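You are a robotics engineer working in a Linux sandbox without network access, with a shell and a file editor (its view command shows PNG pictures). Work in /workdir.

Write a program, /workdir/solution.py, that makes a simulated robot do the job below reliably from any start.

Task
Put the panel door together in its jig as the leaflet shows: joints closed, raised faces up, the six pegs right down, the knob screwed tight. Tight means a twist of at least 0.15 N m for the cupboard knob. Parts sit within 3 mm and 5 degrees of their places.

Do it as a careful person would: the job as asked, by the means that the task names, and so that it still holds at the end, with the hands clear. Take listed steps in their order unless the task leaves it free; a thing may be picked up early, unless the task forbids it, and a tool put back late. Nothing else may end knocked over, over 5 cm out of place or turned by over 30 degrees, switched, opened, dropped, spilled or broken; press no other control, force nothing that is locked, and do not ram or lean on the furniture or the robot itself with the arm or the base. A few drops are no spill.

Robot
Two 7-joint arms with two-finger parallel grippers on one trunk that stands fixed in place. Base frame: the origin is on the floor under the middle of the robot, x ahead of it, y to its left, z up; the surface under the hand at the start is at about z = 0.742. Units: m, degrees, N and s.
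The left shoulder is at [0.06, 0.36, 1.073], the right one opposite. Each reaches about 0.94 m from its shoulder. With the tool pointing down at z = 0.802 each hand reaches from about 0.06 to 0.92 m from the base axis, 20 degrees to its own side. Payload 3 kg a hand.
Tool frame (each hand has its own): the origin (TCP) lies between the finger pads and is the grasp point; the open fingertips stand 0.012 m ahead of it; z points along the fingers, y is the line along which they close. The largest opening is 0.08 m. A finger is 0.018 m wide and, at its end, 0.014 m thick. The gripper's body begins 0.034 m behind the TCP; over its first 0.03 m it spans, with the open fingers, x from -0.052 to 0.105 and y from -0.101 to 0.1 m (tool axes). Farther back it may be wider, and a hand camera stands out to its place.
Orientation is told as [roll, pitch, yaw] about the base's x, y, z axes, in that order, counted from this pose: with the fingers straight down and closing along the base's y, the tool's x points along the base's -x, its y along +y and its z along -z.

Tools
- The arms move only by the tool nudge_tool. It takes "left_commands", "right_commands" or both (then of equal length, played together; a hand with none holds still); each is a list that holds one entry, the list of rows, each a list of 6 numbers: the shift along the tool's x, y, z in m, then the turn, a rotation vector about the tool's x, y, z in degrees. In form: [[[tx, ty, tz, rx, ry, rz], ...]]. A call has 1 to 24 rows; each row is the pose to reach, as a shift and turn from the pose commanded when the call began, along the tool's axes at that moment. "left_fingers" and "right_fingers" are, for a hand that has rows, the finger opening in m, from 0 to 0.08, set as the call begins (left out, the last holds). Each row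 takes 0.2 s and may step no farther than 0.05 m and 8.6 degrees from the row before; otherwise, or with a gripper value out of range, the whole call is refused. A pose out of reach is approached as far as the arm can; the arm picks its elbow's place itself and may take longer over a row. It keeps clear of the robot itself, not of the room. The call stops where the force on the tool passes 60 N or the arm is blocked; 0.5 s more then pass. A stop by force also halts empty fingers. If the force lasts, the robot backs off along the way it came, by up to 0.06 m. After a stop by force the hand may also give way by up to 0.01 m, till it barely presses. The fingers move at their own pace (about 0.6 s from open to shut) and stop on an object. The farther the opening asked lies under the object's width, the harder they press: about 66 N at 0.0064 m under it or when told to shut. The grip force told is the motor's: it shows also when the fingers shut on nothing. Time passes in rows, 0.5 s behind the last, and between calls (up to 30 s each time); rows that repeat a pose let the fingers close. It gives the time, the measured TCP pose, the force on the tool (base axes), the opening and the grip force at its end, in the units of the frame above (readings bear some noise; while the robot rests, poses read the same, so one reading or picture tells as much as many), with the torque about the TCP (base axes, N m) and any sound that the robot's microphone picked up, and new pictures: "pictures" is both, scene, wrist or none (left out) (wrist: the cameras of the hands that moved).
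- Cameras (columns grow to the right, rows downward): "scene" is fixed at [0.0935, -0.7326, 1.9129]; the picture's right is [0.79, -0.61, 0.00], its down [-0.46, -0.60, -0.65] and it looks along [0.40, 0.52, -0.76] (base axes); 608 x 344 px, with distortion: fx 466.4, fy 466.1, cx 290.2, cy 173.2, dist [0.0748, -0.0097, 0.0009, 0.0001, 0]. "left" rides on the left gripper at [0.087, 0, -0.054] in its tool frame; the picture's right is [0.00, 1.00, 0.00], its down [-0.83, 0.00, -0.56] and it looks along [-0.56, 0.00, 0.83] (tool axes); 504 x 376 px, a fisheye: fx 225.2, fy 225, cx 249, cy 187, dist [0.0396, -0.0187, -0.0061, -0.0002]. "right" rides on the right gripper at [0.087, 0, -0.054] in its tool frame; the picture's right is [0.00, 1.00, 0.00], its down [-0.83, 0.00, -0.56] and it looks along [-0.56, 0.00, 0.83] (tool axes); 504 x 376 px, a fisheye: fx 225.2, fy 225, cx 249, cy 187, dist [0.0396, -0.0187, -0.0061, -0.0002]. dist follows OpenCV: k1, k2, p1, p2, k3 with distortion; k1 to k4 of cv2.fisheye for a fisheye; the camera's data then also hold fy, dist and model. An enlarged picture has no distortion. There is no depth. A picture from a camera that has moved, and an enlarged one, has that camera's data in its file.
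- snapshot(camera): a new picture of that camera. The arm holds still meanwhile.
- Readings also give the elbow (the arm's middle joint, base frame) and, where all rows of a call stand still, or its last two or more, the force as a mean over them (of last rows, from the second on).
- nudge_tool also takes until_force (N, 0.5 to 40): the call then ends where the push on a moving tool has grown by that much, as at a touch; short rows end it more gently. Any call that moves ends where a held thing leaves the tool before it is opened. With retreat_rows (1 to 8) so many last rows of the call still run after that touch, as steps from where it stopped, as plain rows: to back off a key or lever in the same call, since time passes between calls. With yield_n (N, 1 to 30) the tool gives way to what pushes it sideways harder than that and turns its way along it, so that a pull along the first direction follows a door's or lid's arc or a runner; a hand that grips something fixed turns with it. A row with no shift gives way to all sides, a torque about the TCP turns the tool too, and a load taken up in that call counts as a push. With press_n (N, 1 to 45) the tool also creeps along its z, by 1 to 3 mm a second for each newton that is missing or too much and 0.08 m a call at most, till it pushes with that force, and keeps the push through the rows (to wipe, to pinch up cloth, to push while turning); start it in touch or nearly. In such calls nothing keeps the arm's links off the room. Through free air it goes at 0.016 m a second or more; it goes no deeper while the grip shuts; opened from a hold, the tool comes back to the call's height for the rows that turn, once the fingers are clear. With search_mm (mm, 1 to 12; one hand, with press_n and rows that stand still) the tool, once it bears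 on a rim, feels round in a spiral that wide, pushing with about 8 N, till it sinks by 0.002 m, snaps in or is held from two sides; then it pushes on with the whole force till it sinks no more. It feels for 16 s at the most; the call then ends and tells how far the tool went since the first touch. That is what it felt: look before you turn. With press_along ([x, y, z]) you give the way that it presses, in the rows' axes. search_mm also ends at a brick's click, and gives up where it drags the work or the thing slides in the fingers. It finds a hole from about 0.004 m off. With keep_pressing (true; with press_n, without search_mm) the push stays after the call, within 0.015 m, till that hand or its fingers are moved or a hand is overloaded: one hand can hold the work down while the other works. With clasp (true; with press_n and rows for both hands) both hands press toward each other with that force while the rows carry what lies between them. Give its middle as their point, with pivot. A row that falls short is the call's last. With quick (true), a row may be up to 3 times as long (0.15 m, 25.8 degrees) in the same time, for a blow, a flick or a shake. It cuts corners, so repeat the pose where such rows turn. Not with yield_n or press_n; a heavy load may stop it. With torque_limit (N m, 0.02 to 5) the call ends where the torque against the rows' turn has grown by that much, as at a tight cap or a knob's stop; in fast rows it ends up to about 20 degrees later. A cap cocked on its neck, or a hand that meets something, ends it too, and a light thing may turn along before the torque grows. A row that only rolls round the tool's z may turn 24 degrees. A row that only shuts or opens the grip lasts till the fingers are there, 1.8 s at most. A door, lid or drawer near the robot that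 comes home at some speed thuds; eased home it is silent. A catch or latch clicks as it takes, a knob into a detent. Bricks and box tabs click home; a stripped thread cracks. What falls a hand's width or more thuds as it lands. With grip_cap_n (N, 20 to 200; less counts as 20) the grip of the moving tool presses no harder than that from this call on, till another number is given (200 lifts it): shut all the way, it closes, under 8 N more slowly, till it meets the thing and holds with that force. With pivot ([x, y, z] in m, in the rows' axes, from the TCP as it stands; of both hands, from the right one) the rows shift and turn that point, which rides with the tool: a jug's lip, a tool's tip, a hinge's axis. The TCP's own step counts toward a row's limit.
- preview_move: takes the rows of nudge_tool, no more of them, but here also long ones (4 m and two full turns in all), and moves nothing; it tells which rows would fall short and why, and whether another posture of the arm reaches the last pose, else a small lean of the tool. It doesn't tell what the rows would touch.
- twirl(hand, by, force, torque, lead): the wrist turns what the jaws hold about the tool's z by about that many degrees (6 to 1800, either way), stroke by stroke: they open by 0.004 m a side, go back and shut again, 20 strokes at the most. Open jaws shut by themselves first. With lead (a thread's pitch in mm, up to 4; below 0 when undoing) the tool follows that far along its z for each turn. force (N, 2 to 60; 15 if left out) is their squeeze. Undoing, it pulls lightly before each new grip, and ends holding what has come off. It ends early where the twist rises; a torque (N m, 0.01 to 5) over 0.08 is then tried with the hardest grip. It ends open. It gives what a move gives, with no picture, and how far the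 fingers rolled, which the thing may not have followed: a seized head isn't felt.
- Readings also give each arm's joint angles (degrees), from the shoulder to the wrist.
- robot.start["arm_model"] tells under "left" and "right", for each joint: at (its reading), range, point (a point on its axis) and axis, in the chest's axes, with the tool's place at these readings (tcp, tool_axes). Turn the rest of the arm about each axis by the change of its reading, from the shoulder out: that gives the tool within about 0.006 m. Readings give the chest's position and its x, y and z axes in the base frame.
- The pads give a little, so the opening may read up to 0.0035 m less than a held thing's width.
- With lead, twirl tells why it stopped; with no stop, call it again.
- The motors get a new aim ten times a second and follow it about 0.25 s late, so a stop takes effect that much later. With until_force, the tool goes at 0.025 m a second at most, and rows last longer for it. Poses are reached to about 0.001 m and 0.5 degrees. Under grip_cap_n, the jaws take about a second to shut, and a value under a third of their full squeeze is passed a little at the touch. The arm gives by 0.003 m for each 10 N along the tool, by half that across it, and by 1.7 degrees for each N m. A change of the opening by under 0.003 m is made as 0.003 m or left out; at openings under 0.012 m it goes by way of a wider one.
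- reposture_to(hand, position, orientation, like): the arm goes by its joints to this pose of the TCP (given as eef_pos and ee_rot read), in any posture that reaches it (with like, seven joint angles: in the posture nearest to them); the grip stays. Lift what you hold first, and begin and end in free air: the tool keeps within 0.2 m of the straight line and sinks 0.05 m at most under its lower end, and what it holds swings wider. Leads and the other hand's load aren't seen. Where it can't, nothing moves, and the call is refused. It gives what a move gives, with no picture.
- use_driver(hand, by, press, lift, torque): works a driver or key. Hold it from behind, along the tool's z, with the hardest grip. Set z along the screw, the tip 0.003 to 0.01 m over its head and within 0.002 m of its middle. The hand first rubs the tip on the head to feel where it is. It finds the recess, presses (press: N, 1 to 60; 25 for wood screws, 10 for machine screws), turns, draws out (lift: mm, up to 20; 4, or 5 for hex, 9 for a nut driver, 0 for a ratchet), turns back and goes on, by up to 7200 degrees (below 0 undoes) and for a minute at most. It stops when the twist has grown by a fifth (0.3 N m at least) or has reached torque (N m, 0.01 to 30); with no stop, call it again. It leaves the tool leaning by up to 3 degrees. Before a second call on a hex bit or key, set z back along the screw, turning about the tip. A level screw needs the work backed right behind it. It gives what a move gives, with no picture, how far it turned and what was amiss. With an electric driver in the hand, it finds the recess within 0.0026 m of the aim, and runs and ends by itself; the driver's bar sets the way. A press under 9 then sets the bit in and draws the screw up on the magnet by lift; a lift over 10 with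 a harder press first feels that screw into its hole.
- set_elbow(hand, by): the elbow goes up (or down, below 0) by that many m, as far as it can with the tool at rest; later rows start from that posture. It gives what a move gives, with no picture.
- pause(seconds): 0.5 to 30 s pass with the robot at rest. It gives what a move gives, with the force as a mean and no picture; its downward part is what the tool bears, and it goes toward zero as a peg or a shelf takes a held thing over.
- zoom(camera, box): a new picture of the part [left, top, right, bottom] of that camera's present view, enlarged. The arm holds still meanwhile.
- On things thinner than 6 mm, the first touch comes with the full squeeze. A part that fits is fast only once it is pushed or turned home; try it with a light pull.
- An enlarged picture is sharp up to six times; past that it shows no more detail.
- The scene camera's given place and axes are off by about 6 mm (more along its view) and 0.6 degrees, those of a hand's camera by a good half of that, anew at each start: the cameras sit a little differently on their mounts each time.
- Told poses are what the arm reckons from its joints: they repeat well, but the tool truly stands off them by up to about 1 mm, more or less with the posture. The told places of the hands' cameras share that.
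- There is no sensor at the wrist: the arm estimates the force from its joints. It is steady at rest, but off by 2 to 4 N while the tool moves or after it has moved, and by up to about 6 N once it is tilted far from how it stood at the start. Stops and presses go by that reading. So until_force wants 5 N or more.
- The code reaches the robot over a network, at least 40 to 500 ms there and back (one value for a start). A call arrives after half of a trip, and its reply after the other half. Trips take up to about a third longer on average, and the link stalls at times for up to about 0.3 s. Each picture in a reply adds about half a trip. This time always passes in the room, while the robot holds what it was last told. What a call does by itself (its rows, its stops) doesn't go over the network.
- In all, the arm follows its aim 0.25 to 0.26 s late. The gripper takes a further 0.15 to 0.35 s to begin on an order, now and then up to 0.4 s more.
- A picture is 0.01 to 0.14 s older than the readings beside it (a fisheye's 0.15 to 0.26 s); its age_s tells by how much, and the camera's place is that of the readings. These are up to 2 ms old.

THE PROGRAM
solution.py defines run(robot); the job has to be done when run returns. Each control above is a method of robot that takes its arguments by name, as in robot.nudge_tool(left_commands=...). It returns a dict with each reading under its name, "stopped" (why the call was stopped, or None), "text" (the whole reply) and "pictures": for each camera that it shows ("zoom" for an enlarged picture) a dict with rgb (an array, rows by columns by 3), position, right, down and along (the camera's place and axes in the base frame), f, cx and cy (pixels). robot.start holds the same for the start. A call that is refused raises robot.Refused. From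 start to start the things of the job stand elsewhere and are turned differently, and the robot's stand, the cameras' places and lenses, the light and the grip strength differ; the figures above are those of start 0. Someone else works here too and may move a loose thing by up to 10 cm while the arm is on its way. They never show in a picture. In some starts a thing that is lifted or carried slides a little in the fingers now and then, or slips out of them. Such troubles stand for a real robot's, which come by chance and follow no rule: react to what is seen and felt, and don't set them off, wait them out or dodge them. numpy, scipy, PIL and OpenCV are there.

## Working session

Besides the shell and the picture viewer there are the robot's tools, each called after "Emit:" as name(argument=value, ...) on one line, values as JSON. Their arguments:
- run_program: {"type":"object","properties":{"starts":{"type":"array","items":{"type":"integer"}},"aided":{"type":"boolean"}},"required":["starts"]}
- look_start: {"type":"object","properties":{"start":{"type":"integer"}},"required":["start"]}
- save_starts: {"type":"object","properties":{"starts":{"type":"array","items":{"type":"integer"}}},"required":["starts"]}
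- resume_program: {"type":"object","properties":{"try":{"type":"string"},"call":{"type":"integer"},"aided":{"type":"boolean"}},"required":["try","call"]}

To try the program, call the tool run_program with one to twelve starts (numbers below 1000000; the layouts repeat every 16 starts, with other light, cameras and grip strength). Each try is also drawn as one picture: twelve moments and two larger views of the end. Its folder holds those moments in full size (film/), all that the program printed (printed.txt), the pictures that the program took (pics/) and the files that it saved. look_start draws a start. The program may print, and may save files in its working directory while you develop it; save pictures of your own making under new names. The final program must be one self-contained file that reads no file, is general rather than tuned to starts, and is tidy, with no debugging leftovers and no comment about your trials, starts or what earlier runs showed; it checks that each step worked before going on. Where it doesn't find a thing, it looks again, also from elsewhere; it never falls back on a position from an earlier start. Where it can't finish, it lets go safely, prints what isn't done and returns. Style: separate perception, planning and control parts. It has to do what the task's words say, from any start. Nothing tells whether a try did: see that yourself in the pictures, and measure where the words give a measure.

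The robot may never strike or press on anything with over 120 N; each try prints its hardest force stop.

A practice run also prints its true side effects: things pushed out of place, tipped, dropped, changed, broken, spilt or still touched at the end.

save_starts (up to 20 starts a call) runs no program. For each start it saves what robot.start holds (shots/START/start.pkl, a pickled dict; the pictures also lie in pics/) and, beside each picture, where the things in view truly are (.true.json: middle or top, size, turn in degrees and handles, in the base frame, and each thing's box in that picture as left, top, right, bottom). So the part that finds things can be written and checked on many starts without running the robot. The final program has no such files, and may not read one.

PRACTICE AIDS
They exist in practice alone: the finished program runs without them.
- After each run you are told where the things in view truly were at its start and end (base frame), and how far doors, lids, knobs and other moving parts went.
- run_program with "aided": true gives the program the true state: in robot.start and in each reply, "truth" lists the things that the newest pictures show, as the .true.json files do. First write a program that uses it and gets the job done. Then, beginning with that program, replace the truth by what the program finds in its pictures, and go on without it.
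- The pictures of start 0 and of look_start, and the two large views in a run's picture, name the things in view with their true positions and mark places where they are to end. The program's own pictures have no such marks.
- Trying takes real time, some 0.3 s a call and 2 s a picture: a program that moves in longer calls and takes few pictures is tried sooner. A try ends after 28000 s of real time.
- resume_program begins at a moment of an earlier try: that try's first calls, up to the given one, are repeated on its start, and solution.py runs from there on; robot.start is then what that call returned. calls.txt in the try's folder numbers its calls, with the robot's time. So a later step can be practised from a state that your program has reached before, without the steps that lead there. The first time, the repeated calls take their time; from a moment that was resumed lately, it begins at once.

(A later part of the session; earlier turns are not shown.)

```bash
cd /workdir && cat src/e_plan.py; cat dev.py; cat rv.py
```

```text
# ======================================================================================
# Planning
# ======================================================================================

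HOVER = 0.10
RUN_UP = 4 * MM
SPARES = (7 * MM, 3.5 * MM)
BUILD_AREA = Shape("build area", [(-234, 0, -182, 182, 0, 50)])

Grasp = namedtuple("Grasp", "pose width cost")
Transfer = namedtuple("Transfer", "thing reach grasp opening goal")
Push = namedtuple("Push", "thing reach start opening direction length")


class Solid:
    """The boxes of some things in the base frame."""

    def __init__(self, things):
        self.centres = np.concatenate([apply(t.pose, t.shape.boxes.mean(2)) for t in things])
        self.halves = np.concatenate([np.diff(t.shape.boxes) / 2 * t.pose[:3, :3].T for t in things])

    def gap(self, other):
        """The least gap to the other solid along any separating axis; below 0 where they overlap."""
        a, b = np.broadcast_arrays(self.halves[:, None], other.halves[None])
        crossed = np.cross(unit(a)[:, :, :, None], unit(b)[:, :, None]).reshape(*a.shape[:2], 9, 3)
        halves = np.concatenate([a, b], 2)
        axes = unit(np.concatenate([halves, crossed + 1e-6], 2))
        apart = np.abs(axes @ (self.centres[:, None] - other.centres[None])[..., None])[..., 0]
        return (apart - np.abs(axes @ halves.swapaxes(2, 3)).sum(3)).max(2).min()


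class Room:
    """Tells where the hand fits between the things on the bench."""

    def __init__(self, bench, *without):
        self.things = Solid(bench.scene(*without))
        self.ground = Solid([bench.jig.board, bench.jig.table])
        self.headroom = bench.jig.level + 0.14

    def fits(self, tool, opening, margin):
        fingers, body = Solid([Thing(fingers_shape(opening), tool)]), Solid([Thing(HAND_BODY, tool)])
        return (fingers.gap(self.things) > margin and body.gap(self.things) > margin + 2 * MM
                and fingers.gap(self.ground) > 0.5 * MM and body.gap(self.ground) > 4 * MM)

    def admits(self, tool, opening, margin):
        """Whether the hand can come down to this pose from above."""
        return all(self.fits(backed_off(tool, distance * MM), opening, margin) for distance in (0, 25, 60))


def backed_off(tool, distance):
    """The tool moved up, as steeply as it can be while staying astride what it has between its fingers."""
    return shifted(tool, square_to(UP, tool[:3, 1]) * distance)


def pointing_down(yaw, lean=0.0):
    """A tool orientation; lean swings the fingertips away from the camera's side."""
    return yawed(yaw) @ turn([0, -lean * DEG, 0]) @ POINTING_DOWN


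def fingertip_drop(rotation):
    """How far the lowest corner of a fingertip lies under the TCP."""
    return FINGER_HALF_WIDTH * abs(rotation[2, 0]) - FINGERTIP * rotation[2, 2]


class Reach:
    """Which tool poses one arm takes with ease, with its elbow up."""

    def __init__(self, side, start):
        model = start["arm_model"][side]
        points = np.array(model["point"])
        self.side = side
        self.sign = 1 if side == "left" else -1
        self.shoulder = points[0] + start["chest position"]
        self.upper_arm, self.forearm = np.linalg.norm(points[[3, 4]] - points[[0, 3]], axis=1)
        hand = model["tcp"] - points[5]
        self.hand_length = abs(hand @ model["axis"][6])
        self.wrist_offset = np.sqrt(hand @ hand - self.hand_length ** 2)
        self.roll_middle = np.mean(model["range"][6]) * -np.sign(hand @ model["axis"][6])

    def bearing(self, point):
        return heading(point - self.shoulder)

    def posture(self, tool):
        """Stretch of the arm (1 is straight), bend of the wrist, and its roll from mid-range."""
        axis = tool[:3, 2]
        flange = tool[:3, 3] - self.hand_length * axis - self.shoulder
        outward = square_to(flange, axis)
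        wrist = flange - self.wrist_offset * outward
        span = np.linalg.norm(wrist)
        cosine = (self.forearm ** 2 + span ** 2 - self.upper_arm ** 2) / (2 * self.forearm * span)
        bend = angle_between(wrist / span, axis) - np.arccos(min(cosine, 1)) / DEG
        roll = heading(-outward @ tool[:3, :2])
        return span / (self.upper_arm + self.forearm), bend, wrapped(roll - self.roll_middle)

    def strain(self, tool):
        """0 for an easy pose, more near the arm's limits, and infinite beyond them."""
        stretch, bend, roll = self.posture(tool)
        strains = [ramp(stretch, 0.92, 0.985), ramp(stretch, 0.42, 0.32), ramp(bend, 15, -10), ramp(abs(roll), 110, 156)]
        return 2 * sum(np.square(strains)) if max(strains) < 1 else np.inf

    def between(self, start, goal):
        """Poses on the straight way to the goal, turning the way round that the wrist can."""
        swings = [swing(-UP, pose[:3, 2]) for pose in (start, goal)]
        yaws = [heading(turn(-tilt) @ -pose[:3, 0]) for tilt, pose in zip(swings, (start, goal))]
        expected = np.diff([self.posture(pose)[2] + self.bearing(pose[:3, 3]) for pose in (start, goal)])[0]
        yaw = expected + wrapped(yaws[1] - yaws[0] - expected)
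        shift, tilt = goal[:3, 3] - start[:3, 3], swings[1] - swings[0]
        count = int(max(np.linalg.norm(shift) / 0.04, (abs(yaw) + np.linalg.norm(tilt) / DEG) / 7.5)) + 1
        return [frame(start[:3, 3] + part * shift, turn(swings[0] + part * tilt) @ pointing_down(yaws[0] + part * yaw))
                for part in np.arange(1, count + 1) / count]


def plan_route(reach, start, goal, room, opening, load=None):
    """Up, across and down again, no higher than needed; load is a thing posed in the tool frame."""
    lowest = min(max(start[2, 3], goal[2, 3]), room.headroom if room else np.inf)
    for rise in np.array([0, 15, 30, 50, 80, 130, 200]) * MM:
        height = lowest + rise
        first, last = (shifted(pose, UP * max(height - pose[2, 3], 0)) for pose in (start, goal))
        across = reach.between(first, last)
        halfway = [shifted(b, (a - b)[:3, 3] / 2) for a, b in zip([first] + across, across)]
        if room is None or all(
                room.fits(pose, opening, 8 * MM) and not (load and min(
                    Solid([Thing(load.shape, pose @ load.pose)]).gap(solid) for solid in (room.things, room.ground)) < 6 * MM)
                for pose in across + halfway):
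            break
    up = reach.between(start, first) + [first] if height > start[2, 3] + 3 * MM else []
    down = [last] + reach.between(last, goal) if height > goal[2, 3] + 3 * MM else [goal]
    return up + across + down


def grasp_at(point, closing, down, lean, width, cost):
    sideways = np.cross(closing, down)
    return Grasp(frame(point, turn(-closing * lean * DEG) @ np.array([sideways, closing, down]).T), width, cost)


def flat_grasps(shape):
    """Grasps across the width of a part that lies on a face, in the part's frame."""
    room = min(np.diff(shape.boxes[0])[:, 0] @ shape.along / 2 - 14 * MM, 45 * MM)
    options = itertools.product((1, -1), (0, 10, -10, 20, -20, -30, -40), np.linspace(-room, room, 7), (3, 6))
    for flip, lean, offset, clearance in options:
        point = shape.along * offset + UP * (clearance * MM + fingertip_drop(pointing_down(0, lean)))
        cost = abs(lean) / 20 + abs(offset) / (30 * MM) + clearance / 3
        yield grasp_at(point, flip * shape.across, -UP, lean, shape.size @ shape.across, cost)


def edgewise_grasps(thing):
    """Grasps across the thickness of a flat part that stands on a long edge."""
    shape = thing.shape
    down = shape.across * -np.sign(thing.pose[2, :3] @ shape.across)
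    for flip, lean, offset in itertools.product((1, -1), (0, 15, -15), (0, 20, -20)):
        point = shape.middle - down * (shape.size @ shape.across) / 2 + shape.along * offset * MM
        yield grasp_at(point, flip * UP, down, lean, shape.boxes[0, 2, 1], (abs(lean) + abs(offset)) / 20)


def upright_grasps(shape, leans=(0, 10, -10, 20, -20, -30, -40)):
    height = 36 * MM if shape is PEG else 21 * MM
    for yaw, lean in itertools.product(range(0, 360, 15), leans):
        yield grasp_at(UP * height, yawed(yaw)[:, 1], -UP, lean, shape.size[0], abs(lean) / 20)


def toppled_grasps(thing):
    """Grasps of a peg or knob on its side; those that are well aslant can also stand it up."""
    shape, up = thing.shape, thing.pose[2, :3]
    across = unit(np.cross(up, UP))
    aim = UP * (33 if shape is PEG else 20) * MM
    grasps = [grasp_at(aim, flip * across, -UP, lean, shape.size[0], abs(lean) / 40)
              for flip in (1, -1) for lean in range(-100, 101, 5)]
    if shape is PEG:
        grasps += [grasp_at(shape.middle + across * offset * MM, flip * UP, -up, 0, shape.height, 3 + abs(offset) / 5)
                   for flip in (1, -1) for offset in (0, 3, -3, 6, -6)]
    for grasp in grasps:
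        tool = thing.pose @ grasp.pose
        if tool[2, 2] < -0.5:
            too_low = fingertip_drop(tool[:3, :3]) + MM - (tool[2, 3] - thing.cloud[:, 2].min())
            yield grasp._replace(pose=grasp.pose @ frame([0, 0, min(too_low / tool[2, 2], 0)]))


def grasps_of(thing):
    if thing.shape in TURNED:
        return list(toppled_grasps(thing) if thing.toppled else upright_grasps(thing.shape))
    return list(edgewise_grasps(thing) if thing.toppled else flat_grasps(thing.shape))


def alike(shape, pose):
    """The poses, turned about the vertical, in which the shape looks the same as in this one."""
    step = 360 if pose[2, 2] < 0.99 else 30 if shape in TURNED else 180 if shape.reversible else 360
    return [pose @ frame(rotation=yawed(yaw)) for yaw in range(0, 360, step)]


def holds(bench, reaches, thing, grasps, room, spare):
    """The ways to take the thing with this much to spare beside it: (cost, reach, grasp)."""
    for reach, grasp in itertools.product(reaches, grasps_of(thing) if grasps is None else grasps):
        tool = thing.pose @ grasp.pose
        cost = grasp.cost + reach.strain(tool) + np.linalg.norm(tool[:3, 3] - reach.shoulder) + 0.1 * reaches.index(reach)
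        cost += sum(2 * np.exp(-np.square((tool - hold) * [3, 3, 3, 60]).sum()) for hold in bench.failed_holds)
        if cost < np.inf and room.admits(tool, grasp.width + 2 * spare, 0.5 * spare):
            yield cost, reach, grasp


def hemmed_in(bench, reaches, thing, *without):
    return not any(holds(bench, reaches, thing, None, Room(bench, thing, *without), SPARES[-1]))


def plan_transfer(bench, reaches, thing, goals, grasps=None, without=()):
    """The easiest way for one hand to take the thing and set it in one of the goal poses, or None."""
    room = Room(bench, thing, *without)
    goals = [pose for goal in goals for pose in alike(thing.shape, goal)]
    for spare in SPARES:
        options = []
        for (cost, reach, grasp), goal in itertools.product(holds(bench, reaches, thing, grasps, room, spare), goals):
            change = (goal - thing.pose) @ grasp.pose
            cost += 3 * np.linalg.norm(change[:3, 3]) + 0.2 * np.linalg.norm(change[:3, 0]) + 10 * goal[2, 3]
            options.append((cost, Transfer(thing, reach, grasp, grasp.width + 2 * spare, goal)))
        least, best = np.inf, None
        for cost, transfer in sorted(options, key=lambda option: option[0]):
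            if cost < least:
                target = transfer.goal @ transfer.grasp.pose
                cost += transfer.reach.strain(target)
                if cost < least and room.admits(target, transfer.opening, 0.5 * spare):
                    least, best = cost, transfer
        if best:
            return best
    return None


def tipping(thing):
    """Poses, over a spot, from which a part that is held on edge falls on the face that it had inward."""
    shape = thing.shape
    width, thickness = shape.size @ shape.across, shape.boxes[0, 2, 1]
    lower = shape.across * -np.sign(thing.pose[2, :3] @ shape.across)
    angle = np.arctan2(width, thickness) - 9 * DEG
    pose = turned_about(frame(), lower * width / 2, np.cross(UP, lower) * angle)
    return [shifted(pose, UP * rise * MM) for rise in (0, 6, 12, 18)]


def free_spots(bench, thing, near):
    """Lists of free poses outside the build area: the roomiest list first, and in each the nearest pose."""
    jig, shape = bench.jig, thing.shape
    others, build_area = Solid(bench.scene(thing)), Solid([Thing(BUILD_AREA, jig.pose)])
    foot = np.array(list(itertools.product(*shape.boxes[0]))) * ([3, 3, 0] if shape in TURNED else [0.8, 0.8, 0])
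    grid = [jig.at(x, y, yaw=yaw) for x in range(-256, 30, 22) for y in range(-418, 419, 22)
            for yaw in ((0,) if shape in TURNED else (0, 45, 90, 135))]
    grid = [pose for pose in grid if jig.board.distance(apply(pose, foot)).max() < MM]
    grid.sort(key=lambda pose: np.linalg.norm(pose[:3, 3] - near))
    solids = [Solid([Thing(shape, pose)]) for pose in grid]
    gaps = [solid.gap(others) if solid.gap(build_area) > 0 else 0.0 for solid in solids]
    free = [[pose for pose, gap in zip(grid, gaps) if gap > elbow_room * MM] for elbow_room in (35, 20, 6)]
    return [poses[:12] + poses[12::1 + len(poses) // 20] for poses in free]


def free_holder_holes(bench):
    holes = [bench.jig.at(*hole) for hole in HOLDER_HOLES]
    return [hole for hole in holes if all(thing.distance(apply(hole, [PEG.middle]))[0] > 8 * MM for thing in bench.loose)]


def parking_poses(bench, thing, near):
    """Lists of poses in which the thing can be let go out of the way, the most desirable list first."""
    tiers = free_spots(bench, thing, near)
    turns = [frame(rotation=yawed(yaw)) for yaw in range(0, 360, 45 if thing.shape in TURNED else 180)]
    if thing.shape not in TURNED:
        ways = [[yaw @ way for yaw in turns for way in (tipping(thing) if thing.toppled else [frame()])]]
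    else:
        as_it_lies = shifted(thing.pose, -np.array([*thing.middle[:2], thing.cloud[:, 2].min()]))
        ways = [[frame()], [yaw @ as_it_lies for yaw in turns if thing.toppled]]
    lists = [[spot @ way for spot in spots for way in kind] for spots in tiers for kind in ways]
    return [free_holder_holes(bench)] * (thing.shape is PEG) + lists


def plan_parking(bench, reaches, thing):
    """How to set the thing aside, the right way up if that can be done; or None."""
    transfers = (plan_transfer(bench, reaches, thing, poses) for poses in parking_poses(bench, thing, thing.middle))
    return next(filter(None, transfers), None)


def plan_relay(bench, reaches, thing, goal, grasps):
    """How to bring the thing to a spot from where it can be taken to its goal; or None."""
    half_way = (thing.middle + bench.jig.at(-250, 0)[:3, 3]) / 2
    for pose in sum(parking_poses(bench, thing, half_way), [])[:400]:
        transfer = plan_transfer(bench, reaches, thing, [pose])
        if transfer and plan_transfer(bench, reaches, Thing(thing.shape, pose), [goal], grasps, [thing]):
            return transfer
    return None


def plan_clearing(bench, reaches, thing):
    """How to set aside the nearest neighbour of a thing that is hemmed in; or None."""
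    gaps = {other: Solid([other]).gap(Solid([thing])) for other in bench.loose if other is not thing}
    transfers = (plan_parking(bench, reaches, other) for other in sorted(gaps, key=gaps.get) if gaps[other] < 30 * MM)
    return next(filter(None, transfers), None)


def plan_shove(bench, reaches, thing):
    """How to push a thing that is hemmed in to where the fingers get round it; or None."""
    others = Solid(bench.scene(thing))
    least_gap = min(others.gap(Solid([thing])), 3 * MM) - MM
    yaw = heading(thing.pose[:3, 2 if thing.toppled else 0])
    for length, way in itertools.product(np.array([25, 50, 75, 100]) * MM, (0, 90, 180, 270, 45, 135, 225, 315)):
        direction = yawed(yaw + way)[:, 0]
        path = [Thing(thing.shape, shifted(thing.pose, direction * part)) for part in np.linspace(0, length, 5)]
        end = path[-1]
        if (bench.jig.ground(end.middle + 20 * MM * direction) == bench.jig.ground(thing.middle)
                and others.gap(Solid(path)) > least_gap and not hemmed_in(bench, reaches, end, thing)):
            push = plan_push(bench, reaches, thing, direction, length, 0.0)
            if push:
                return push
    return None


def pusher_opening(shape):
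    """How far apart the fingertips are set to push this part."""
    return 0.0 if shape in RAILS else min(shape.size[1] - 54 * MM, WIDEST_OPENING)


def corridor(jig, place):
    """The space that a part and the fingers sweep as it is set down and brought home."""
    if place.shape in TURNED:
        return Solid([Thing(Shape("corridor", [(-22, 22, -22, 22, 20, 50)]), jig.at(place.x, place.y))])
    half_x, half_y = place.shape.size[:2] / 2 / MM
    fingers = pusher_opening(place.shape) / 2 / MM + 28
    boxes = [(place.start - half_x, place.x + half_x, place.y - half_y, place.y + half_y, 0, 50),
             (place.start - half_x - 24, place.start, place.y - fingers, place.y + fingers, 0, 50)]
    if place.shape in RAILS:
        boxes.append((place.start - 30, place.start + 30, place.y - half_y - 24, place.y + half_y + 24, 0, 50))
    return Solid([Thing(Shape("corridor", boxes), jig.pose)])


def things_in_the_way(bench, place, thing):
    """The loose things that lie on the thing, or where it has to pass."""
    others, solid = [other for other in bench.loose if other is not thing], Solid([thing])
    on_top = [other for other in others if other.middle[2] > thing.middle[2] + 4 * MM and solid.gap(Solid([other])) < MM]
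    return on_top + [other for other in others if corridor(bench.jig, place).gap(Solid([other])) < 4 * MM]


def plan_push(bench, reaches, thing, direction, length, opening):
    """How to push the thing this far with the fingertips; or None."""
    room, solid, options = Room(bench, thing), Solid([thing]), []
    behind = thing.middle + direction * (((thing.cloud - thing.middle) @ direction).min() - 40 * MM)
    for reach, flip, lean in itertools.product(reaches, (1, -1), (0, 8, 16, 24, -12, -24)):
        rotation = pointing_down(heading(direction * flip), lean * flip)
        start = frame([*behind[:2], thing.cloud[:, 2].min() + 3 * MM + fingertip_drop(rotation)], rotation)
        for _ in range(4):
            start = shifted(start, direction * solid.gap(Solid([Thing(fingers_shape(opening), start)])))
        stroke = [shifted(start, direction * distance) for distance in np.linspace(-RUN_UP, length, 6)]
        cost = max(map(reach.strain, stroke)) + max(lean / 20, -lean / 5) + 0.5 * reaches.index(reach)
        if cost < np.inf and all(room.admits(pose, opening, 1.5 * MM) for pose in stroke):
            options.append((cost, Push(thing, reach, start, opening, direction, length)))
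    return min(options, key=lambda option: option[0])[1] if options else None


def plan_press(bench, reaches, peg, seat, tool):
    """A reach and a pose, turned little from the tool's, with the shut fingertips on the seated peg; or None."""
    room, head, options = Room(bench, peg), apply(seat, UP * PEG.height), []
    for reach, yaw, lean in itertools.product(reaches, range(-180, 180, 30), (0, 15, -15, -30, -40)):
        rotation = pointing_down(heading(tool[:3, 1]) - 90 + yaw, lean)
        pose = frame(head - rotation @ [np.sign(lean) * FINGER_HALF_WIDTH, 0, FINGERTIP], rotation)
        cost = reach.strain(pose) + abs(lean) / 15 + abs(yaw) / 300 + 2 * reaches.index(reach)
        if cost < np.inf and room.admits(pose, 0.0, 3 * MM):
            options.append((cost, reach, pose))
    return min(options, key=lambda option: option[0])[1:] if options else None


def viewpoint(lens, point, distance, yaw, slant, lean):
    """The tool pose that has its camera look at the point, slant degrees off the vertical."""
    rotation = pointing_down(yaw, lean)
    return frame(point - distance * pointing_down(yaw, slant)[:, 2] - rotation @ lens, rotation)


def plan_look(reach, lens, room, point, distance, slant, yaws):
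    """A pose from which the arm sees the point, as nearly at this slant as it can; or None."""
    for more, yaw in itertools.product(range(0, 45, 8), yaws):
        pose = viewpoint(lens, point, distance, yaw, slant + more, min(slant + more - 22, 20))
        if slant + more < 56 and reach.strain(pose) < 1.5 and (room is None or room.fits(pose, WIDEST_OPENING, 20 * MM)):
            return pose
    return None




# ---------------------------------------------------------------- development harness (not in the final program)
import pickle as _pk, time as _tm, traceback as _tb, os as _os
np.set_printoptions(precision=1, suppress=True, linewidth=200)
_SH = {x.name: x for x in (*STILES, *RAILS, *PANELS, *MUNTINS, *TURNED)}
_G = dict(n=0, t=0.0, hands=None, log=None)
def L(*a):
    if _G['log'] is None: _G['log'] = open('log.txt', 'w')
    print(f"[{_G['n']} {_G['t']:.0f}s]", *a, file=_G['log'], flush=True)
class _Stop(BaseException): pass
class _Rob:
    def __init__(s, r): s._r = r; s.start = dict(r.start); s.Refused = r.Refused
    def __getattr__(s, k):
        f = getattr(s._r, k)
        def g(**kw):
            _G['n'] += 1
            try: out = f(**kw)
            except s.Refused as e: L('REFUSED', k, e); raise
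            _G['t'] = out.get('time_s', _G['t'])
            if k in ('snapshot', 'zoom'):
                arm = [a for a in _G['hands'].arms if a.side == kw['camera']][0]
                p = dict(list(out['pictures'].values())[0]); p['rgb'] = cv2.imencode('.jpg', np.asarray(p['rgb'])[..., ::-1], [cv2.IMWRITE_JPEG_QUALITY, 97, cv2.IMWRITE_JPEG_SAMPLING_FACTOR, 0x111111])[1]
                with open('views.pkl', 'ab') as fh: _pk.dump((_G['n'], arm.side, p, arm.pose, arm.opening, arm.camera.correction), fh)
            else:
                notes = [l for l in out['text'].split('\n') if l and not l.startswith(('left_', 'right_', 'time_s', 'chest', 'truth', 'left joints allow', 'right joints allow'))]
                side = kw.get('hand') or ('left' if 'left_commands' in kw else 'right')
                if (out['stopped'] and 'as much as was asked' not in out['text']) or k == 'twirl' or 'press_n' in kw or ('reach' in out['text'] and k != 'set_elbow') or 'sound' in out['text'] or VERBOSE:
                    L('   ', k, side, out['stopped'] if k == 'twirl' else '', {a: b for a, b in kw.items() if 'commands' not in a and a != 'press_along'}, 'F', np.array(out.get(side + '_wrist_force', 0)), ' | '.join(notes)[:420])
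            if _G['t'] > MAX_T: raise _Stop()
            return out
        return g
def _where(t):
    j = _G['hands'].bench.jig
    return f"{t.shape.name}@{j.local(t.pose[:3, 3])} yaw {wrapped(heading(t.pose[:3, 0]) - heading(j.inward)):.1f} tilt {t.tilt:.0f} s{t.score:.2f}"
def _fmt(a):
    if isinstance(a, Thing): return _where(a)
    if isinstance(a, Transfer): return _where(a.thing)
    if isinstance(a, Place): return f"->({a.x},{a.y})"
    if isinstance(a, Arm): return a.side
    return ''
def _wrap(cls, name, before=None, after=None):
    f = getattr(cls, name) if cls else globals()[name]
    def g(*a, **k):
        if before: before(*a, **k)
        out = f(*a, **k)
        if after: after(out, *a, **k)
        return out
    if cls: setattr(cls, name, g)
    else: globals()[name] = g
def _save(fitter):
    b = fitter.bench; d = lambda t: (t.shape.name, t.pose, t.sides_known)
    st = dict(jig=b.jig.pose, hinge=b.hinge.pose, leaflet=(b.leaflet.shape is LEAFLET, b.leaflet.pose), loose=[d(t) for t in b.loose], fitted={PLACES.index(p): d(t) for p, t in b.fitted.items()},
              cams={a.side: (a.camera.correction, a.lens) for a in fitter.hands.arms}, order=[a.side for a in fitter.hands.arms], model=fitter.hands.arm.robot.start['arm_model'])
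    with open('states.pkl', 'ab') as fh: _pk.dump((_G['n'], st), fh)
    if len(b.fitted) >= STOP_AFTER: raise _Stop()
_wrap(Fitter, 'advance', _save)
for _c, _ns in ((Fitter, 'line_up push_home start_peg press_peg start_knob tighten_knob'), (Handler, 'park move make_room put_back')):
    for _n in _ns.split(): _wrap(_c, _n, lambda s, *a, _n=_n, **k: L(_n.upper(), *map(_fmt, a)))
_wrap(Fitter, 'knob_height', after=lambda o, *a: L('   knob height', round(o / MM, 1)))
_wrap(Fitter, 'record', lambda s, t, p: L('DONE', _where(t)))
_wrap(Bench, 'find_leaflet', after=lambda o, s, v: L(_where(s.leaflet)))
_wrap(Scout, 'find_groove', lambda s, *a: L('GROOVE', *map(_fmt, a)))
_wrap(Scout, 'find_again', lambda s, *a: L('FIND AGAIN', [x.name for x in s.hands.bench.missing()]))
_wrap(Hands, '__init__', after=lambda o, s, r: _G.update(hands=s))
_wrap(None, 'calibrate', after=lambda o, c, t, v: L('calibrated', round(o, 2), c.correction[:3] / MM, (c.correction[3:] / DEG).round(2).tolist(), _where(t)))
_wrap(Bench, 'refine_camera', after=lambda o, s, c, v: L('refined', c.correction[:3] / MM, (c.correction[3:] / DEG).round(2).tolist()))
_wrap(Bench, 'refit_jig', after=lambda o, s, v: L('jig', round(o, 2), s.jig.pose[:3, 3] / MM, round(heading(s.jig.inward), 2)))
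_wrap(Bench, 'find_missing', lambda s, v: _G.update(old=list(s.loose)), lambda o, s, v: [L('   found', _where(t), '' if t.sides_known else 'groove?') for t in s.loose if t not in _G['old']])
_wrap(Handler, 'grip', lambda s, o: L('   plan', (o.reach.side, (o.grasp.pose[:3, 3] / MM).round().tolist(), 'lean', round(angle_between(o.grasp.pose[:3, 2], -UP) * -np.sign(o.grasp.pose[2, 0])), 'open', round(o.opening / MM), 'goal', s.bench.jig.local(o.goal[:3, 3]).round(1).tolist())))
def _d(a, b, R): return f"{(R.T @ (a[:3, 3] - b[:3, 3])) / MM} {R.T @ turn_vector(a[:3, :3] @ b[:3, :3].T) / DEG}"
_wrap(None, 'best_fit', after=lambda o, *a: _G.update(bf=o))
_wrap(None, 'refit_in_hand', after=lambda o, t, tool, *a: L('   in hand', t.shape.name, 'SLID' if o is not t else '', _d(_G['bf'].pose, t.pose, tool[:3, :3]), round(_G['bf'].score, 2), 'width', round(_G['hands'].arm.opening / MM, 1)))
_wrap(Bench, 'refit', lambda s, t, *a, **k: _G.update(p=t.pose), lambda o, s, t, *a, **k: (t in s.loose or not o or np.abs(t.pose - _G['p'])[:3, 3].max() > 0.7 * MM) and L('   refit', _where(t), 'moved', _d(t.pose, _G['p'], s.jig.pose[:3, :3])))
_wrap(Arm, 'feel', after=lambda o, s, goal, *a, **k: L('   feel', o, 'left', (_G['hands'].bench.jig.pose[:3, :3].T @ (goal - s.pose)[:3, 3]) / MM, 'F', s.read('wrist_force')))
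_wrap(Setback, '__init__', lambda s, m, *a: L('SETBACK', m))
_wrap(Arm, 'use', lambda s, *a, **k: _G.update(j=s.read('joint angles').round().tolist(), q=s.pose), lambda o, s, *a, **k: L('   joints', _G['j'], '->', s.read('joint angles').round().tolist(), _d(s.pose, _G['q'], np.eye(3))))
for _n in ('press_down', 'search_down'): _wrap(Arm, _n, lambda s, *a, **k: _G.update(q=s.pose), lambda o, s, *a, **k: L('   went', _d(s.pose, _G['q'], np.eye(3))))
if SKIP:
    LEAFLET_STEPS[1:4] = []
_persist = persist
def persist(action, done, recover):
    b = _G['hands'].bench
    if not (b and b.loose + list(b.fitted) and (done() or not b.open_places())): _persist(action, done, recover)
_run = run
def run(robot):
    r = _Rob(robot); t0 = _tm.time()
    if RESUME:
        st = _pk.loads(RESUME)
        r.start['arm_model'] = st['model']
        r.start.update(robot.pause(seconds=0.5)); _G['n'] = RESUME_N + 1
        r.start['pictures'] = {h: {'position': np.zeros(3)} for h in ('left', 'right')}
        def stock(s):
            def mk(d):
                t = Thing(_SH[d[0]], d[1]); t.sides_known = d[2]; return t
            b = s.hands.bench = Bench(Jig(st['jig'])); b.hinge.pose = st['hinge']
            if st.get('leaflet', (0,))[0]: b.leaflet = Thing(LEAFLET, st['leaflet'][1])
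            b.loose = [mk(d) for d in st['loose']]; b.fitted = {PLACES[i]: mk(d) for i, d in st['fitted'].items()}
            for a in s.hands.arms: a.camera.correction, a.lens = st['cams'][a.side]
            s.hands.arms.sort(key=lambda a: st['order'].index(a.side))
            return b
        Scout.take_stock = stock
    try: (EXPERIMENT or _run)(r)
    except _Stop: print('stopped early')
    except Exception: L(_tb.format_exc()); print(_tb.format_exc()[-300:])
    b = _G['hands'].bench
    print('fitted', b and len(b.fitted), 'calls', _G['n'], 'sim', round(_G['t']), 'real', round(_tm.time() - t0))
exec(open('/workdir/off.py').read())
SH={x.name:x for x in (*STILES,*RAILS,*PANELS,*MUNTINS,*TURNED)}
def stream(f):
    with open(f,'rb') as fh:
        while True:
            try: yield pickle.load(fh)
            except EOFError: return
def rdir(r): return glob.glob(f'/workdir/runs/{r}*')[0]
def views(r,lo=0,hi=1e9):
    out={}
    for n,side,p,pose,op,corr in stream(rdir(r)+'/views.pkl'):
        if lo<=n<=hi:
            p['rgb']=cv2.imdecode(p['rgb'],1)[...,::-1]; c=Camera(); c.correction=corr; out[n]=View(p,c,pose,op); out[n].side=side
    return out
def states(r): return dict(stream(rdir(r)+'/states.pkl'))
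def bench_at(r,n):
    S=states(r); st=S[max(k for k in S if k<=n)]
    def mk(d):
        t=Thing(SH[d[0]],d[1]); t.sides_known=d[2]; return t
    b=Bench(Jig(st['jig'])); b.hinge.pose=st['hinge']; b.loose=[mk(d) for d in st['loose']]; b.fitted={PLACES[i]:mk(d) for i,d in st['fitted'].items()}
    return b
ST=pickle.load(open('/workdir/shots/0/start.pkl','rb')); RS=[Reach(h,ST) for h in('left','right')]
```

```bash
cd /workdir && for s in 0 33 39; do echo == $s; grep -n -E "twirl|knob height|START_KNOB|TIGHTEN" runs/016_start$s/log.txt | cut -c1-520; done; for s in 0 33 34 37 38 39 43 44 45 47; do echo == $s; grep -E "SETBACK|SLID" runs/016_start$s/log.txt | cut -c1-150 | head -24; done
```

```text
== 0
240:[509 878s] START_KNOB knob@[-240.3 -197.5    0. ] yaw 1.0 tilt 0 s0.83 ->(-136,-45)
248:[524 970s]     twirl right None {'hand': 'right', 'by': 720, 'lead': 1.0, 'torque': 0.24} F [-0.2  0.2  0.3] fingers rolled: 720.0 | strokes: 6
251:[529 975s]    knob height 4.0
252:[529 975s] TIGHTEN_KNOB knob@[-139.4  -44.9   24. ] yaw -0.4 tilt 0 s0.84 ->(-136,-45)
256:[536 1051s]     twirl right None {'hand': 'right', 'by': 1800, 'lead': 1.0, 'torque': 0.24} F [0.5 0.1 0.8] fingers rolled: 990.0 | strokes: 7
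259:[541 1059s]    knob height 1.4
260:[541 1059s] TIGHTEN_KNOB knob@[-139.7  -46.3   21.4] yaw -0.7 tilt 0 s0.85 ->(-136,-45)
264:[548 1126s]     twirl right the twist at the wrist rose to the torque asked for {'hand': 'right', 'by': 1800, 'lead': 1.0, 'torque': 0.24} F [-0.5 -0.2  1. ] fingers rolled: 454.0 | strokes: 7 | stopped: the twist at the wrist rose to the torque asked for
267:[553 1132s]    knob height 0.2
== 33
290:[576 842s] START_KNOB knob@[-276.4 -287.9    0. ] yaw 0.8 tilt 0 s0.79 ->(-136,-45)
298:[591 930s]     twirl right None {'hand': 'right', 'by': 720, 'lead': 1.0, 'torque': 0.24} F [ 2.5  0.9 -0.8] fingers rolled: 720.0 | strokes: 6
301:[596 934s]    knob height 4.3
302:[596 934s] TIGHTEN_KNOB knob@[-139.2  -45.6   24.3] yaw -0.2 tilt 0 s0.85 ->(-136,-45)
306:[603 1005s]     twirl right None {'hand': 'right', 'by': 1800, 'lead': 1.0, 'torque': 0.24} F [ 1.6  0.1 -0.5] fingers rolled: 970.0 | strokes: 6
308:[608 1011s]    knob height 1.7
309:[608 1011s] TIGHTEN_KNOB knob@[-139.3  -45.4   21.7] yaw -0.2 tilt 0 s0.80 ->(-136,-45)
313:[615 1066s]     twirl right the twist at the wrist rose to the torque asked for {'hand': 'right', 'by': 1800, 'lead': 1.0, 'torque': 0.24} F [ 1.5 -0.6 -0.7] fingers rolled: 459.0 | strokes: 5 | stopped: the twist at the wrist rose to the torque asked for
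315:[620 1073s]    knob height 0.4
== 39
263:[557 822s] START_KNOB knob@[-263.5 -219.3    0. ] yaw 0.7 tilt 0 s0.82 ->(-136,-45)
273:[573 912s]     twirl right None {'hand': 'right', 'by': 720, 'lead': 1.0, 'torque': 0.24} F [-1.   0.1 -0.3] fingers rolled: 720.0 | strokes: 6
276:[578 917s]    knob height 4.1
277:[578 917s] TIGHTEN_KNOB knob@[-143.1  -42.1   24.1] yaw -0.2 tilt 0 s0.85 ->(-136,-45)
281:[585 991s]     twirl right None {'hand': 'right', 'by': 1800, 'lead': 1.0, 'torque': 0.24} F [ 0.9  1.3 -1.8] fingers rolled: 1000.0 | strokes: 7
284:[591 999s]    knob height 1.1
285:[591 999s] TIGHTEN_KNOB knob@[-144.5  -42.1   21.1] yaw -0.7 tilt 0 s0.83 ->(-136,-45)
289:[598 1045s]     twirl right the twist at the wrist rose to the torque asked for {'hand': 'right', 'by': 1800, 'lead': 1.0, 'torque': 0.24} F [ 0.5  2.3 -0.5] fingers rolled: 419.0 | strokes: 5 | stopped: the twist at the wrist rose to the torque asked for
292:[603 1051s]    knob height -0.1
== 0
[406 716s]    in hand peg SLID [-0.9 -0.  -0.6] [-0.  -3.7  0. ] 0.98 width 9.0
[425 745s]    in hand peg SLID [ 0.4  0.5 -1.5] [-0.2 -2.2 -0. ] 0.97 width 9.0
[463 803s]    in hand peg SLID [ 2.6 -0.1 -3.2] [0.  4.7 0. ] 0.91 width 9.0
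[483 838s]    in hand peg SLID [-0.2  0.3 -1.1] [-0.1 -3.2  0. ] 0.99 width 8.6
[501 865s]    in hand peg SLID [ 0.5 -0.1 -0.3] [-0.  -2.9  0. ] 0.99 width 8.6
== 33
[290 445s]    in hand short muntin SLID [-2.1  0.  -5.2] [ -0.  -12.7  -0. ] 0.54 width 27.0
[292 447s] SETBACK the short muntin met something as it was set down
[332 498s] SETBACK the short muntin was not where it had been
[478 718s]    in hand peg SLID [-1.5 -0.   0.6] [ 0.  -6.5 -0. ] 0.98 width 8.9
[514 763s]    in hand peg SLID [-3.7  0.2  1.8] [-0.  -1.9  0. ] 0.98 width 8.9
[532 785s]    in hand peg SLID [-2.3  0.3  0.3] [-0.1 -2.1  0. ] 0.98 width 8.9
[568 831s]    in hand peg SLID [-2.   0.  -0.6] [-0.  -1.7  0. ] 0.98 width 8.9
== 34
[40 62s] SETBACK the right camera cannot be calibrated
[83 130s] SETBACK the right camera cannot be calibrated
[126 199s] SETBACK the right camera cannot be calibrated
[170 270s] SETBACK the right camera cannot be calibrated
[213 338s] SETBACK the right camera cannot be calibrated
[256 406s] SETBACK the right camera cannot be calibrated
[299 473s] SETBACK the right camera cannot be calibrated
[342 541s] SETBACK the right camera cannot be calibrated
== 37
[167 259s]    in hand short panel SLID [ 0.  -0.6 -2. ] [ 0.5 -5.8  1.8] 0.65 width 54.1
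[339 531s]    in hand short panel SLID [ 6.3 -0.1 -1.5] [-0.1 -1.4  0.2] 0.76 width 53.7
[430 666s]    in hand knob stile SLID [ 1.9 -0.5 -3.3] [ 0.   6.4 -2.2] 0.49 width 36.0
[447 689s]    in hand knob stile SLID [ 3.2 -0.6 -3.4] [ 0.1  6.2 -2.3] 0.49 width 36.0
[464 711s]    in hand knob stile SLID [ 3.4 -0.4 -3.2] [-0.   6.3 -2.2] 0.46 width 36.0
[466 714s] SETBACK the knob stile met something as it was set down
[532 796s]    in hand peg SLID [-0.4 -0.2 -0.3] [ 0. -7.  0.] 0.88 width 8.8
[549 823s] SETBACK the peg slipped out of the fingers
[647 943s]    in hand peg SLID [-2.2  0.6  0.3] [-0.2 -0.9 -0. ] 0.98 width 9.2
[681 990s] SETBACK the peg slipped out of the fingers
[791 1145s] SETBACK no peg is in sight
[880 1252s] SETBACK no peg is in sight
[985 1384s] SETBACK the peg was not where it had been
[1072 1490s] SETBACK no peg is in sight
[1162 1598s] SETBACK no peg is in sight
[1252 1706s] SETBACK no peg is in sight
[1339 1812s] SETBACK no peg is in sight
[1426 1916s] SETBACK no peg is in sight
== 38
[417 679s] SETBACK the knob stile was not where it had been
[433 700s] SETBACK the knob stile was not where it had been
[449 720s] SETBACK the knob stile was not where it had been
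[465 740s] SETBACK the knob stile was not where it had been
[481 761s] SETBACK the knob stile was not where it had been
[497 782s] SETBACK the knob stile was not where it had been
[513 802s] SETBACK the knob stile was not where it had been
[529 823s] SETBACK the knob stile was not where it had been
== 39
[92 137s]    in hand peg SLID [ 0.8 -0.3 -1.2] [ 0.1 -2.9  0. ] 0.98 width 8.8
[142 218s]    in hand knob stile SLID [3.3 0.8 1.6] [-0.3  6.3 -2.1] 0.47 width 35.7
[185 274s] SETBACK the end rail was not where it had been
[512 752s]    in hand peg SLID [ 0.5  0.1 -1.8] [-0.  -3.8 -0. ] 0.99 width 8.6
[531 788s]    in hand peg SLID [ 1.6  0.2 -1.4] [-0.1 -3.7  0. ] 0.98 width 8.6
== 43
[94 158s]    in hand peg SLID [-0.1  0.3 -1.2] [-0.1 -2.5  0. ] 0.97 width 8.8
[306 497s] SETBACK the long panel did not go home
[307 499s] SETBACK the long panel cannot be got at
[425 668s] SETBACK the long panel did not go home
[477 735s] SETBACK the long panel cannot be got at
[576 885s] SETBACK the long panel did not go home
[675 1018s] SETBACK the long panel did not go home
[774 1152s] SETBACK the long panel did not go home
[873 1285s] SETBACK the long panel did not go home
== 44
[494 809s] SETBACK the long panel was not where it had been
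[582 952s] SETBACK no long panel is in sight
[633 1040s] SETBACK the long panel cannot be got at
[684 1136s] SETBACK the long panel cannot be got at
[773 1293s] SETBACK no long panel is in sight
[823 1364s] SETBACK the long panel cannot be got at
[912 1508s] SETBACK no long panel is in sight
[962 1576s] SETBACK the long panel cannot be got at
== 45
[128 182s] SETBACK the end rail was not where it had been
[144 205s] SETBACK the end rail was not where it had been
[197 283s] SETBACK the end rail was not where it had been
[242 367s] SETBACK the end rail was not where it had been
[254 401s]    in hand end rail SLID [-1.7 -0.6  8.8] [1.4 8.6 0.6] 0.63 width 19.6
[280 443s]    in hand end rail SLID [-0.1 -0.5  2.3] [1.1 4.6 0.3] 0.76 width 19.4
[315 497s] SETBACK the end rail was not where it had been
[408 632s] SETBACK the peg was not where it had been
[417 646s] SETBACK the lock rail slipped out of the fingers
[662 1009s]    in hand peg SLID [-0.4  1.1  0.3] [-0.5 -3.4  0.1] 0.75 width 9.0
[682 1034s]    in hand peg SLID [ 0.4  0.2 -0.8] [-0.  -3.6  0. ] 0.96 width 8.6
[700 1057s]    in hand peg SLID [ 0.1 -0.3 -0.2] [ 0.2 -2.8 -0. ] 0.98 width 8.9
[718 1080s]    in hand peg SLID [-0.1 -0.1  0.1] [ 0.1 -3.6 -0. ] 0.98 width 8.6
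[736 1104s]    in hand peg SLID [-0.5  0.2  2.3] [-0.1 -3.4 -0. ] 0.99 width 8.9
[754 1127s]    in hand peg SLID [ 6.9  0.4 -5. ] [-0.1 13.3  0. ] 0.98 width 8.8
[757 1146s] SETBACK a peg did not find its hole
[784 1179s]    in hand peg SLID [10.5 -1.5 -6.9] [ 0.4  9.  -0.2] 0.45 width 8.9
[787 1199s] SETBACK a peg did not find its hole
[817 1230s] SETBACK the peg cannot be got at
[830 1244s] SETBACK the peg cannot be got at
[843 1255s] SETBACK the peg cannot be got at
[856 1266s] SETBACK the peg cannot be got at
[869 1277s] SETBACK the peg cannot be got at
[882 1288s] SETBACK the peg cannot be got at
== 47
[107 167s] SETBACK the fingers did not close on the end rail
[189 282s]    in hand short panel SLID [ 0.5  0.1 -2.2] [ 0.3 -5.6  0.4] 0.69 width 53.6
[517 780s] SETBACK the long panel was not where it had been
[604 906s] SETBACK no long panel is in sight
[692 1030s] SETBACK no long panel is in sight
[779 1164s] SETBACK no long panel is in sight
[868 1297s] SETBACK no long panel is in sight
[955 1417s] SETBACK no long panel is in sight
[1043 1542s] SETBACK no long panel is in sight
[1093 1616s] SETBACK the long panel cannot be got at
```

```bash
cd /workdir && awk -F'[][ ]' '$2>=285 && $2<=430' runs/016_start43/log.txt | grep -v joints | cut -c1-190; echo; awk -F'[][ ]' '$2>=455 && $2<=640' runs/016_start44/log.txt | grep -v joints| cut -c1-190; echo; awk -F'[][ ]' '$2>=490 && $2<=610' runs/016_start47/log.txt | grep -v joints| cut -c1-190
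```

```text
[285 464s]    feel False left [-0.3 -0.2 -0.1] F [ 0.9 -0.9  0.8]
[290 469s]    in hand long panel  [ 0.6  0.1 -0.2] [ 0.  -0.8 -0.1] 0.81 width 54.1
[292 472s]    feel False left [ 0.  -0.3 -1. ] F [ 0.7  0.1 -0.6]
[297 479s]    refit long panel@[-174.5  -55.8    0. ] yaw -0.1 tilt 0 s0.95 moved [0.5 1.  0. ] [ 0.   0.  -0.1]
[297 479s] PUSH_HOME long panel@[-174.5  -55.8    0. ] yaw -0.1 tilt 0 s0.95 ->(-22,-57)
[300 485s]    feel False left [-0.1  0.   0.5] F [ 1.1 -1.  -0.6]
[301 492s]    feel True left [ 2.4 -0.4 -0.2] F [ 0.2 -2.7 -0.6]
[306 497s]    refit lock rail@[-58.   21.1   0. ] yaw 179.3 tilt 0 s0.74 moved [-0.2  1.5  0. ] [ 0.   0.  -0.5]
[306 497s]    refit long panel@[-21.  -52.5   0. ] yaw 0.1 tilt 0 s0.92 moved [1.  3.3 0. ] [0.  0.  0.2]
[306 497s] SETBACK the long panel did not go home
[307 499s] FIND AGAIN []
[307 499s] LINE_UP long panel@[-21.  -52.5   0. ] yaw 0.1 tilt 0 s0.92 ->(-22,-57)
[307 499s] MAKE_ROOM long panel@[-21.  -52.5   0. ] yaw 0.1 tilt 0 s0.92
[307 499s] SETBACK the long panel cannot be got at
[308 501s] FIND AGAIN ['long panel']
[396 614s] LINE_UP long panel@[  51.5 -318.9    0. ] yaw 91.3 tilt 0 s0.77 ->(-22,-57)
[396 614s]    plan ('right', [0.0, 0.0, 15.0], 'lean', 0, 'open', 69, 'goal', [-175.0, -55.9, 0.0])
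[400 629s]    refit long panel@[  50.5 -319.1    0. ] yaw 91.1 tilt 0 s0.89 moved [-1.  -0.2  0. ] [ 0.   0.  -0.2]
[402 633s]    feel False left [ 0.3  0.3 -0.4] F [ 0.6 -0.4 -0.8]
[407 640s]    in hand long panel  [ 1.2 -0.1 -0.7] [-0.1 -0.7  0.1] 0.82 width 53.9
[409 643s]    feel False left [-0.7 -0.6 -0.8] F [-0.7 -0.3 -1.5]
[414 650s]    refit long panel@[-173.8  -55.2    0. ] yaw 179.9 tilt 0 s0.95 moved [1.2 0.7 0. ] [ 0.   0.  -0.1]
[414 650s] PUSH_HOME long panel@[-173.8  -55.2    0. ] yaw 179.9 tilt 0 s0.95 ->(-22,-57)
[417 656s]    feel False left [-0.9  0.3 -0.3] F [ 1.4 -0.2 -0.5]
[418 661s]    feel True left [56.3  0.2  0.4] F [ 2.  -1.8  0.4]
[419 662s]    feel True left [54.8 -0.7 -0.4] F [ 0.4 -0.6 -0.8]
[420 663s]    feel True left [54.8 -0.6 -0.3] F [ 0.4 -0.9 -0.6]
[425 668s]    refit hinge stile@[20.1  0.2  0. ] yaw 0.1 tilt 0 s0.86 moved [2.1 0.2 0. ] [0.  0.  0.1]
[425 668s]    refit long panel@[-76.5 -55.    0. ] yaw -179.9 tilt 0 s0.77 moved [-2.3  0.2  0. ] [0.  0.  0.2]
[425 668s] SETBACK the long panel did not go home
[426 670s] FIND AGAIN ['long panel']

[494 809s] SETBACK the long panel was not where it had been
[495 830s] FIND AGAIN ['long panel']
[582 952s] SETBACK no long panel is in sight
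[583 974s] FIND AGAIN ['long panel']
[633 1040s]    found long panel@[-93.7 -63.7  -8. ] yaw -0.5 tilt 9 s0.62 
[633 1040s] LINE_UP long panel@[-93.7 -63.7  -8. ] yaw -0.5 tilt 9 s0.62 ->(-94,-57)
[633 1040s] MAKE_ROOM long panel@[-93.7 -63.7  -8. ] yaw -0.5 tilt 9 s0.62
[633 1040s] SETBACK the long panel cannot be got at
[634 1066s] FIND AGAIN ['long panel']

[517 780s]    refit peg@[-31.6 343.9   2. ] yaw -4.3 tilt 0 s0.81 moved [-0.7 -2.2  0. ] [ 0.  0. -0.]
[517 780s] SETBACK the long panel was not where it had been
[518 800s] FIND AGAIN ['long panel']
[604 906s] SETBACK no long panel is in sight
[605 918s] FIND AGAIN ['long panel']
```

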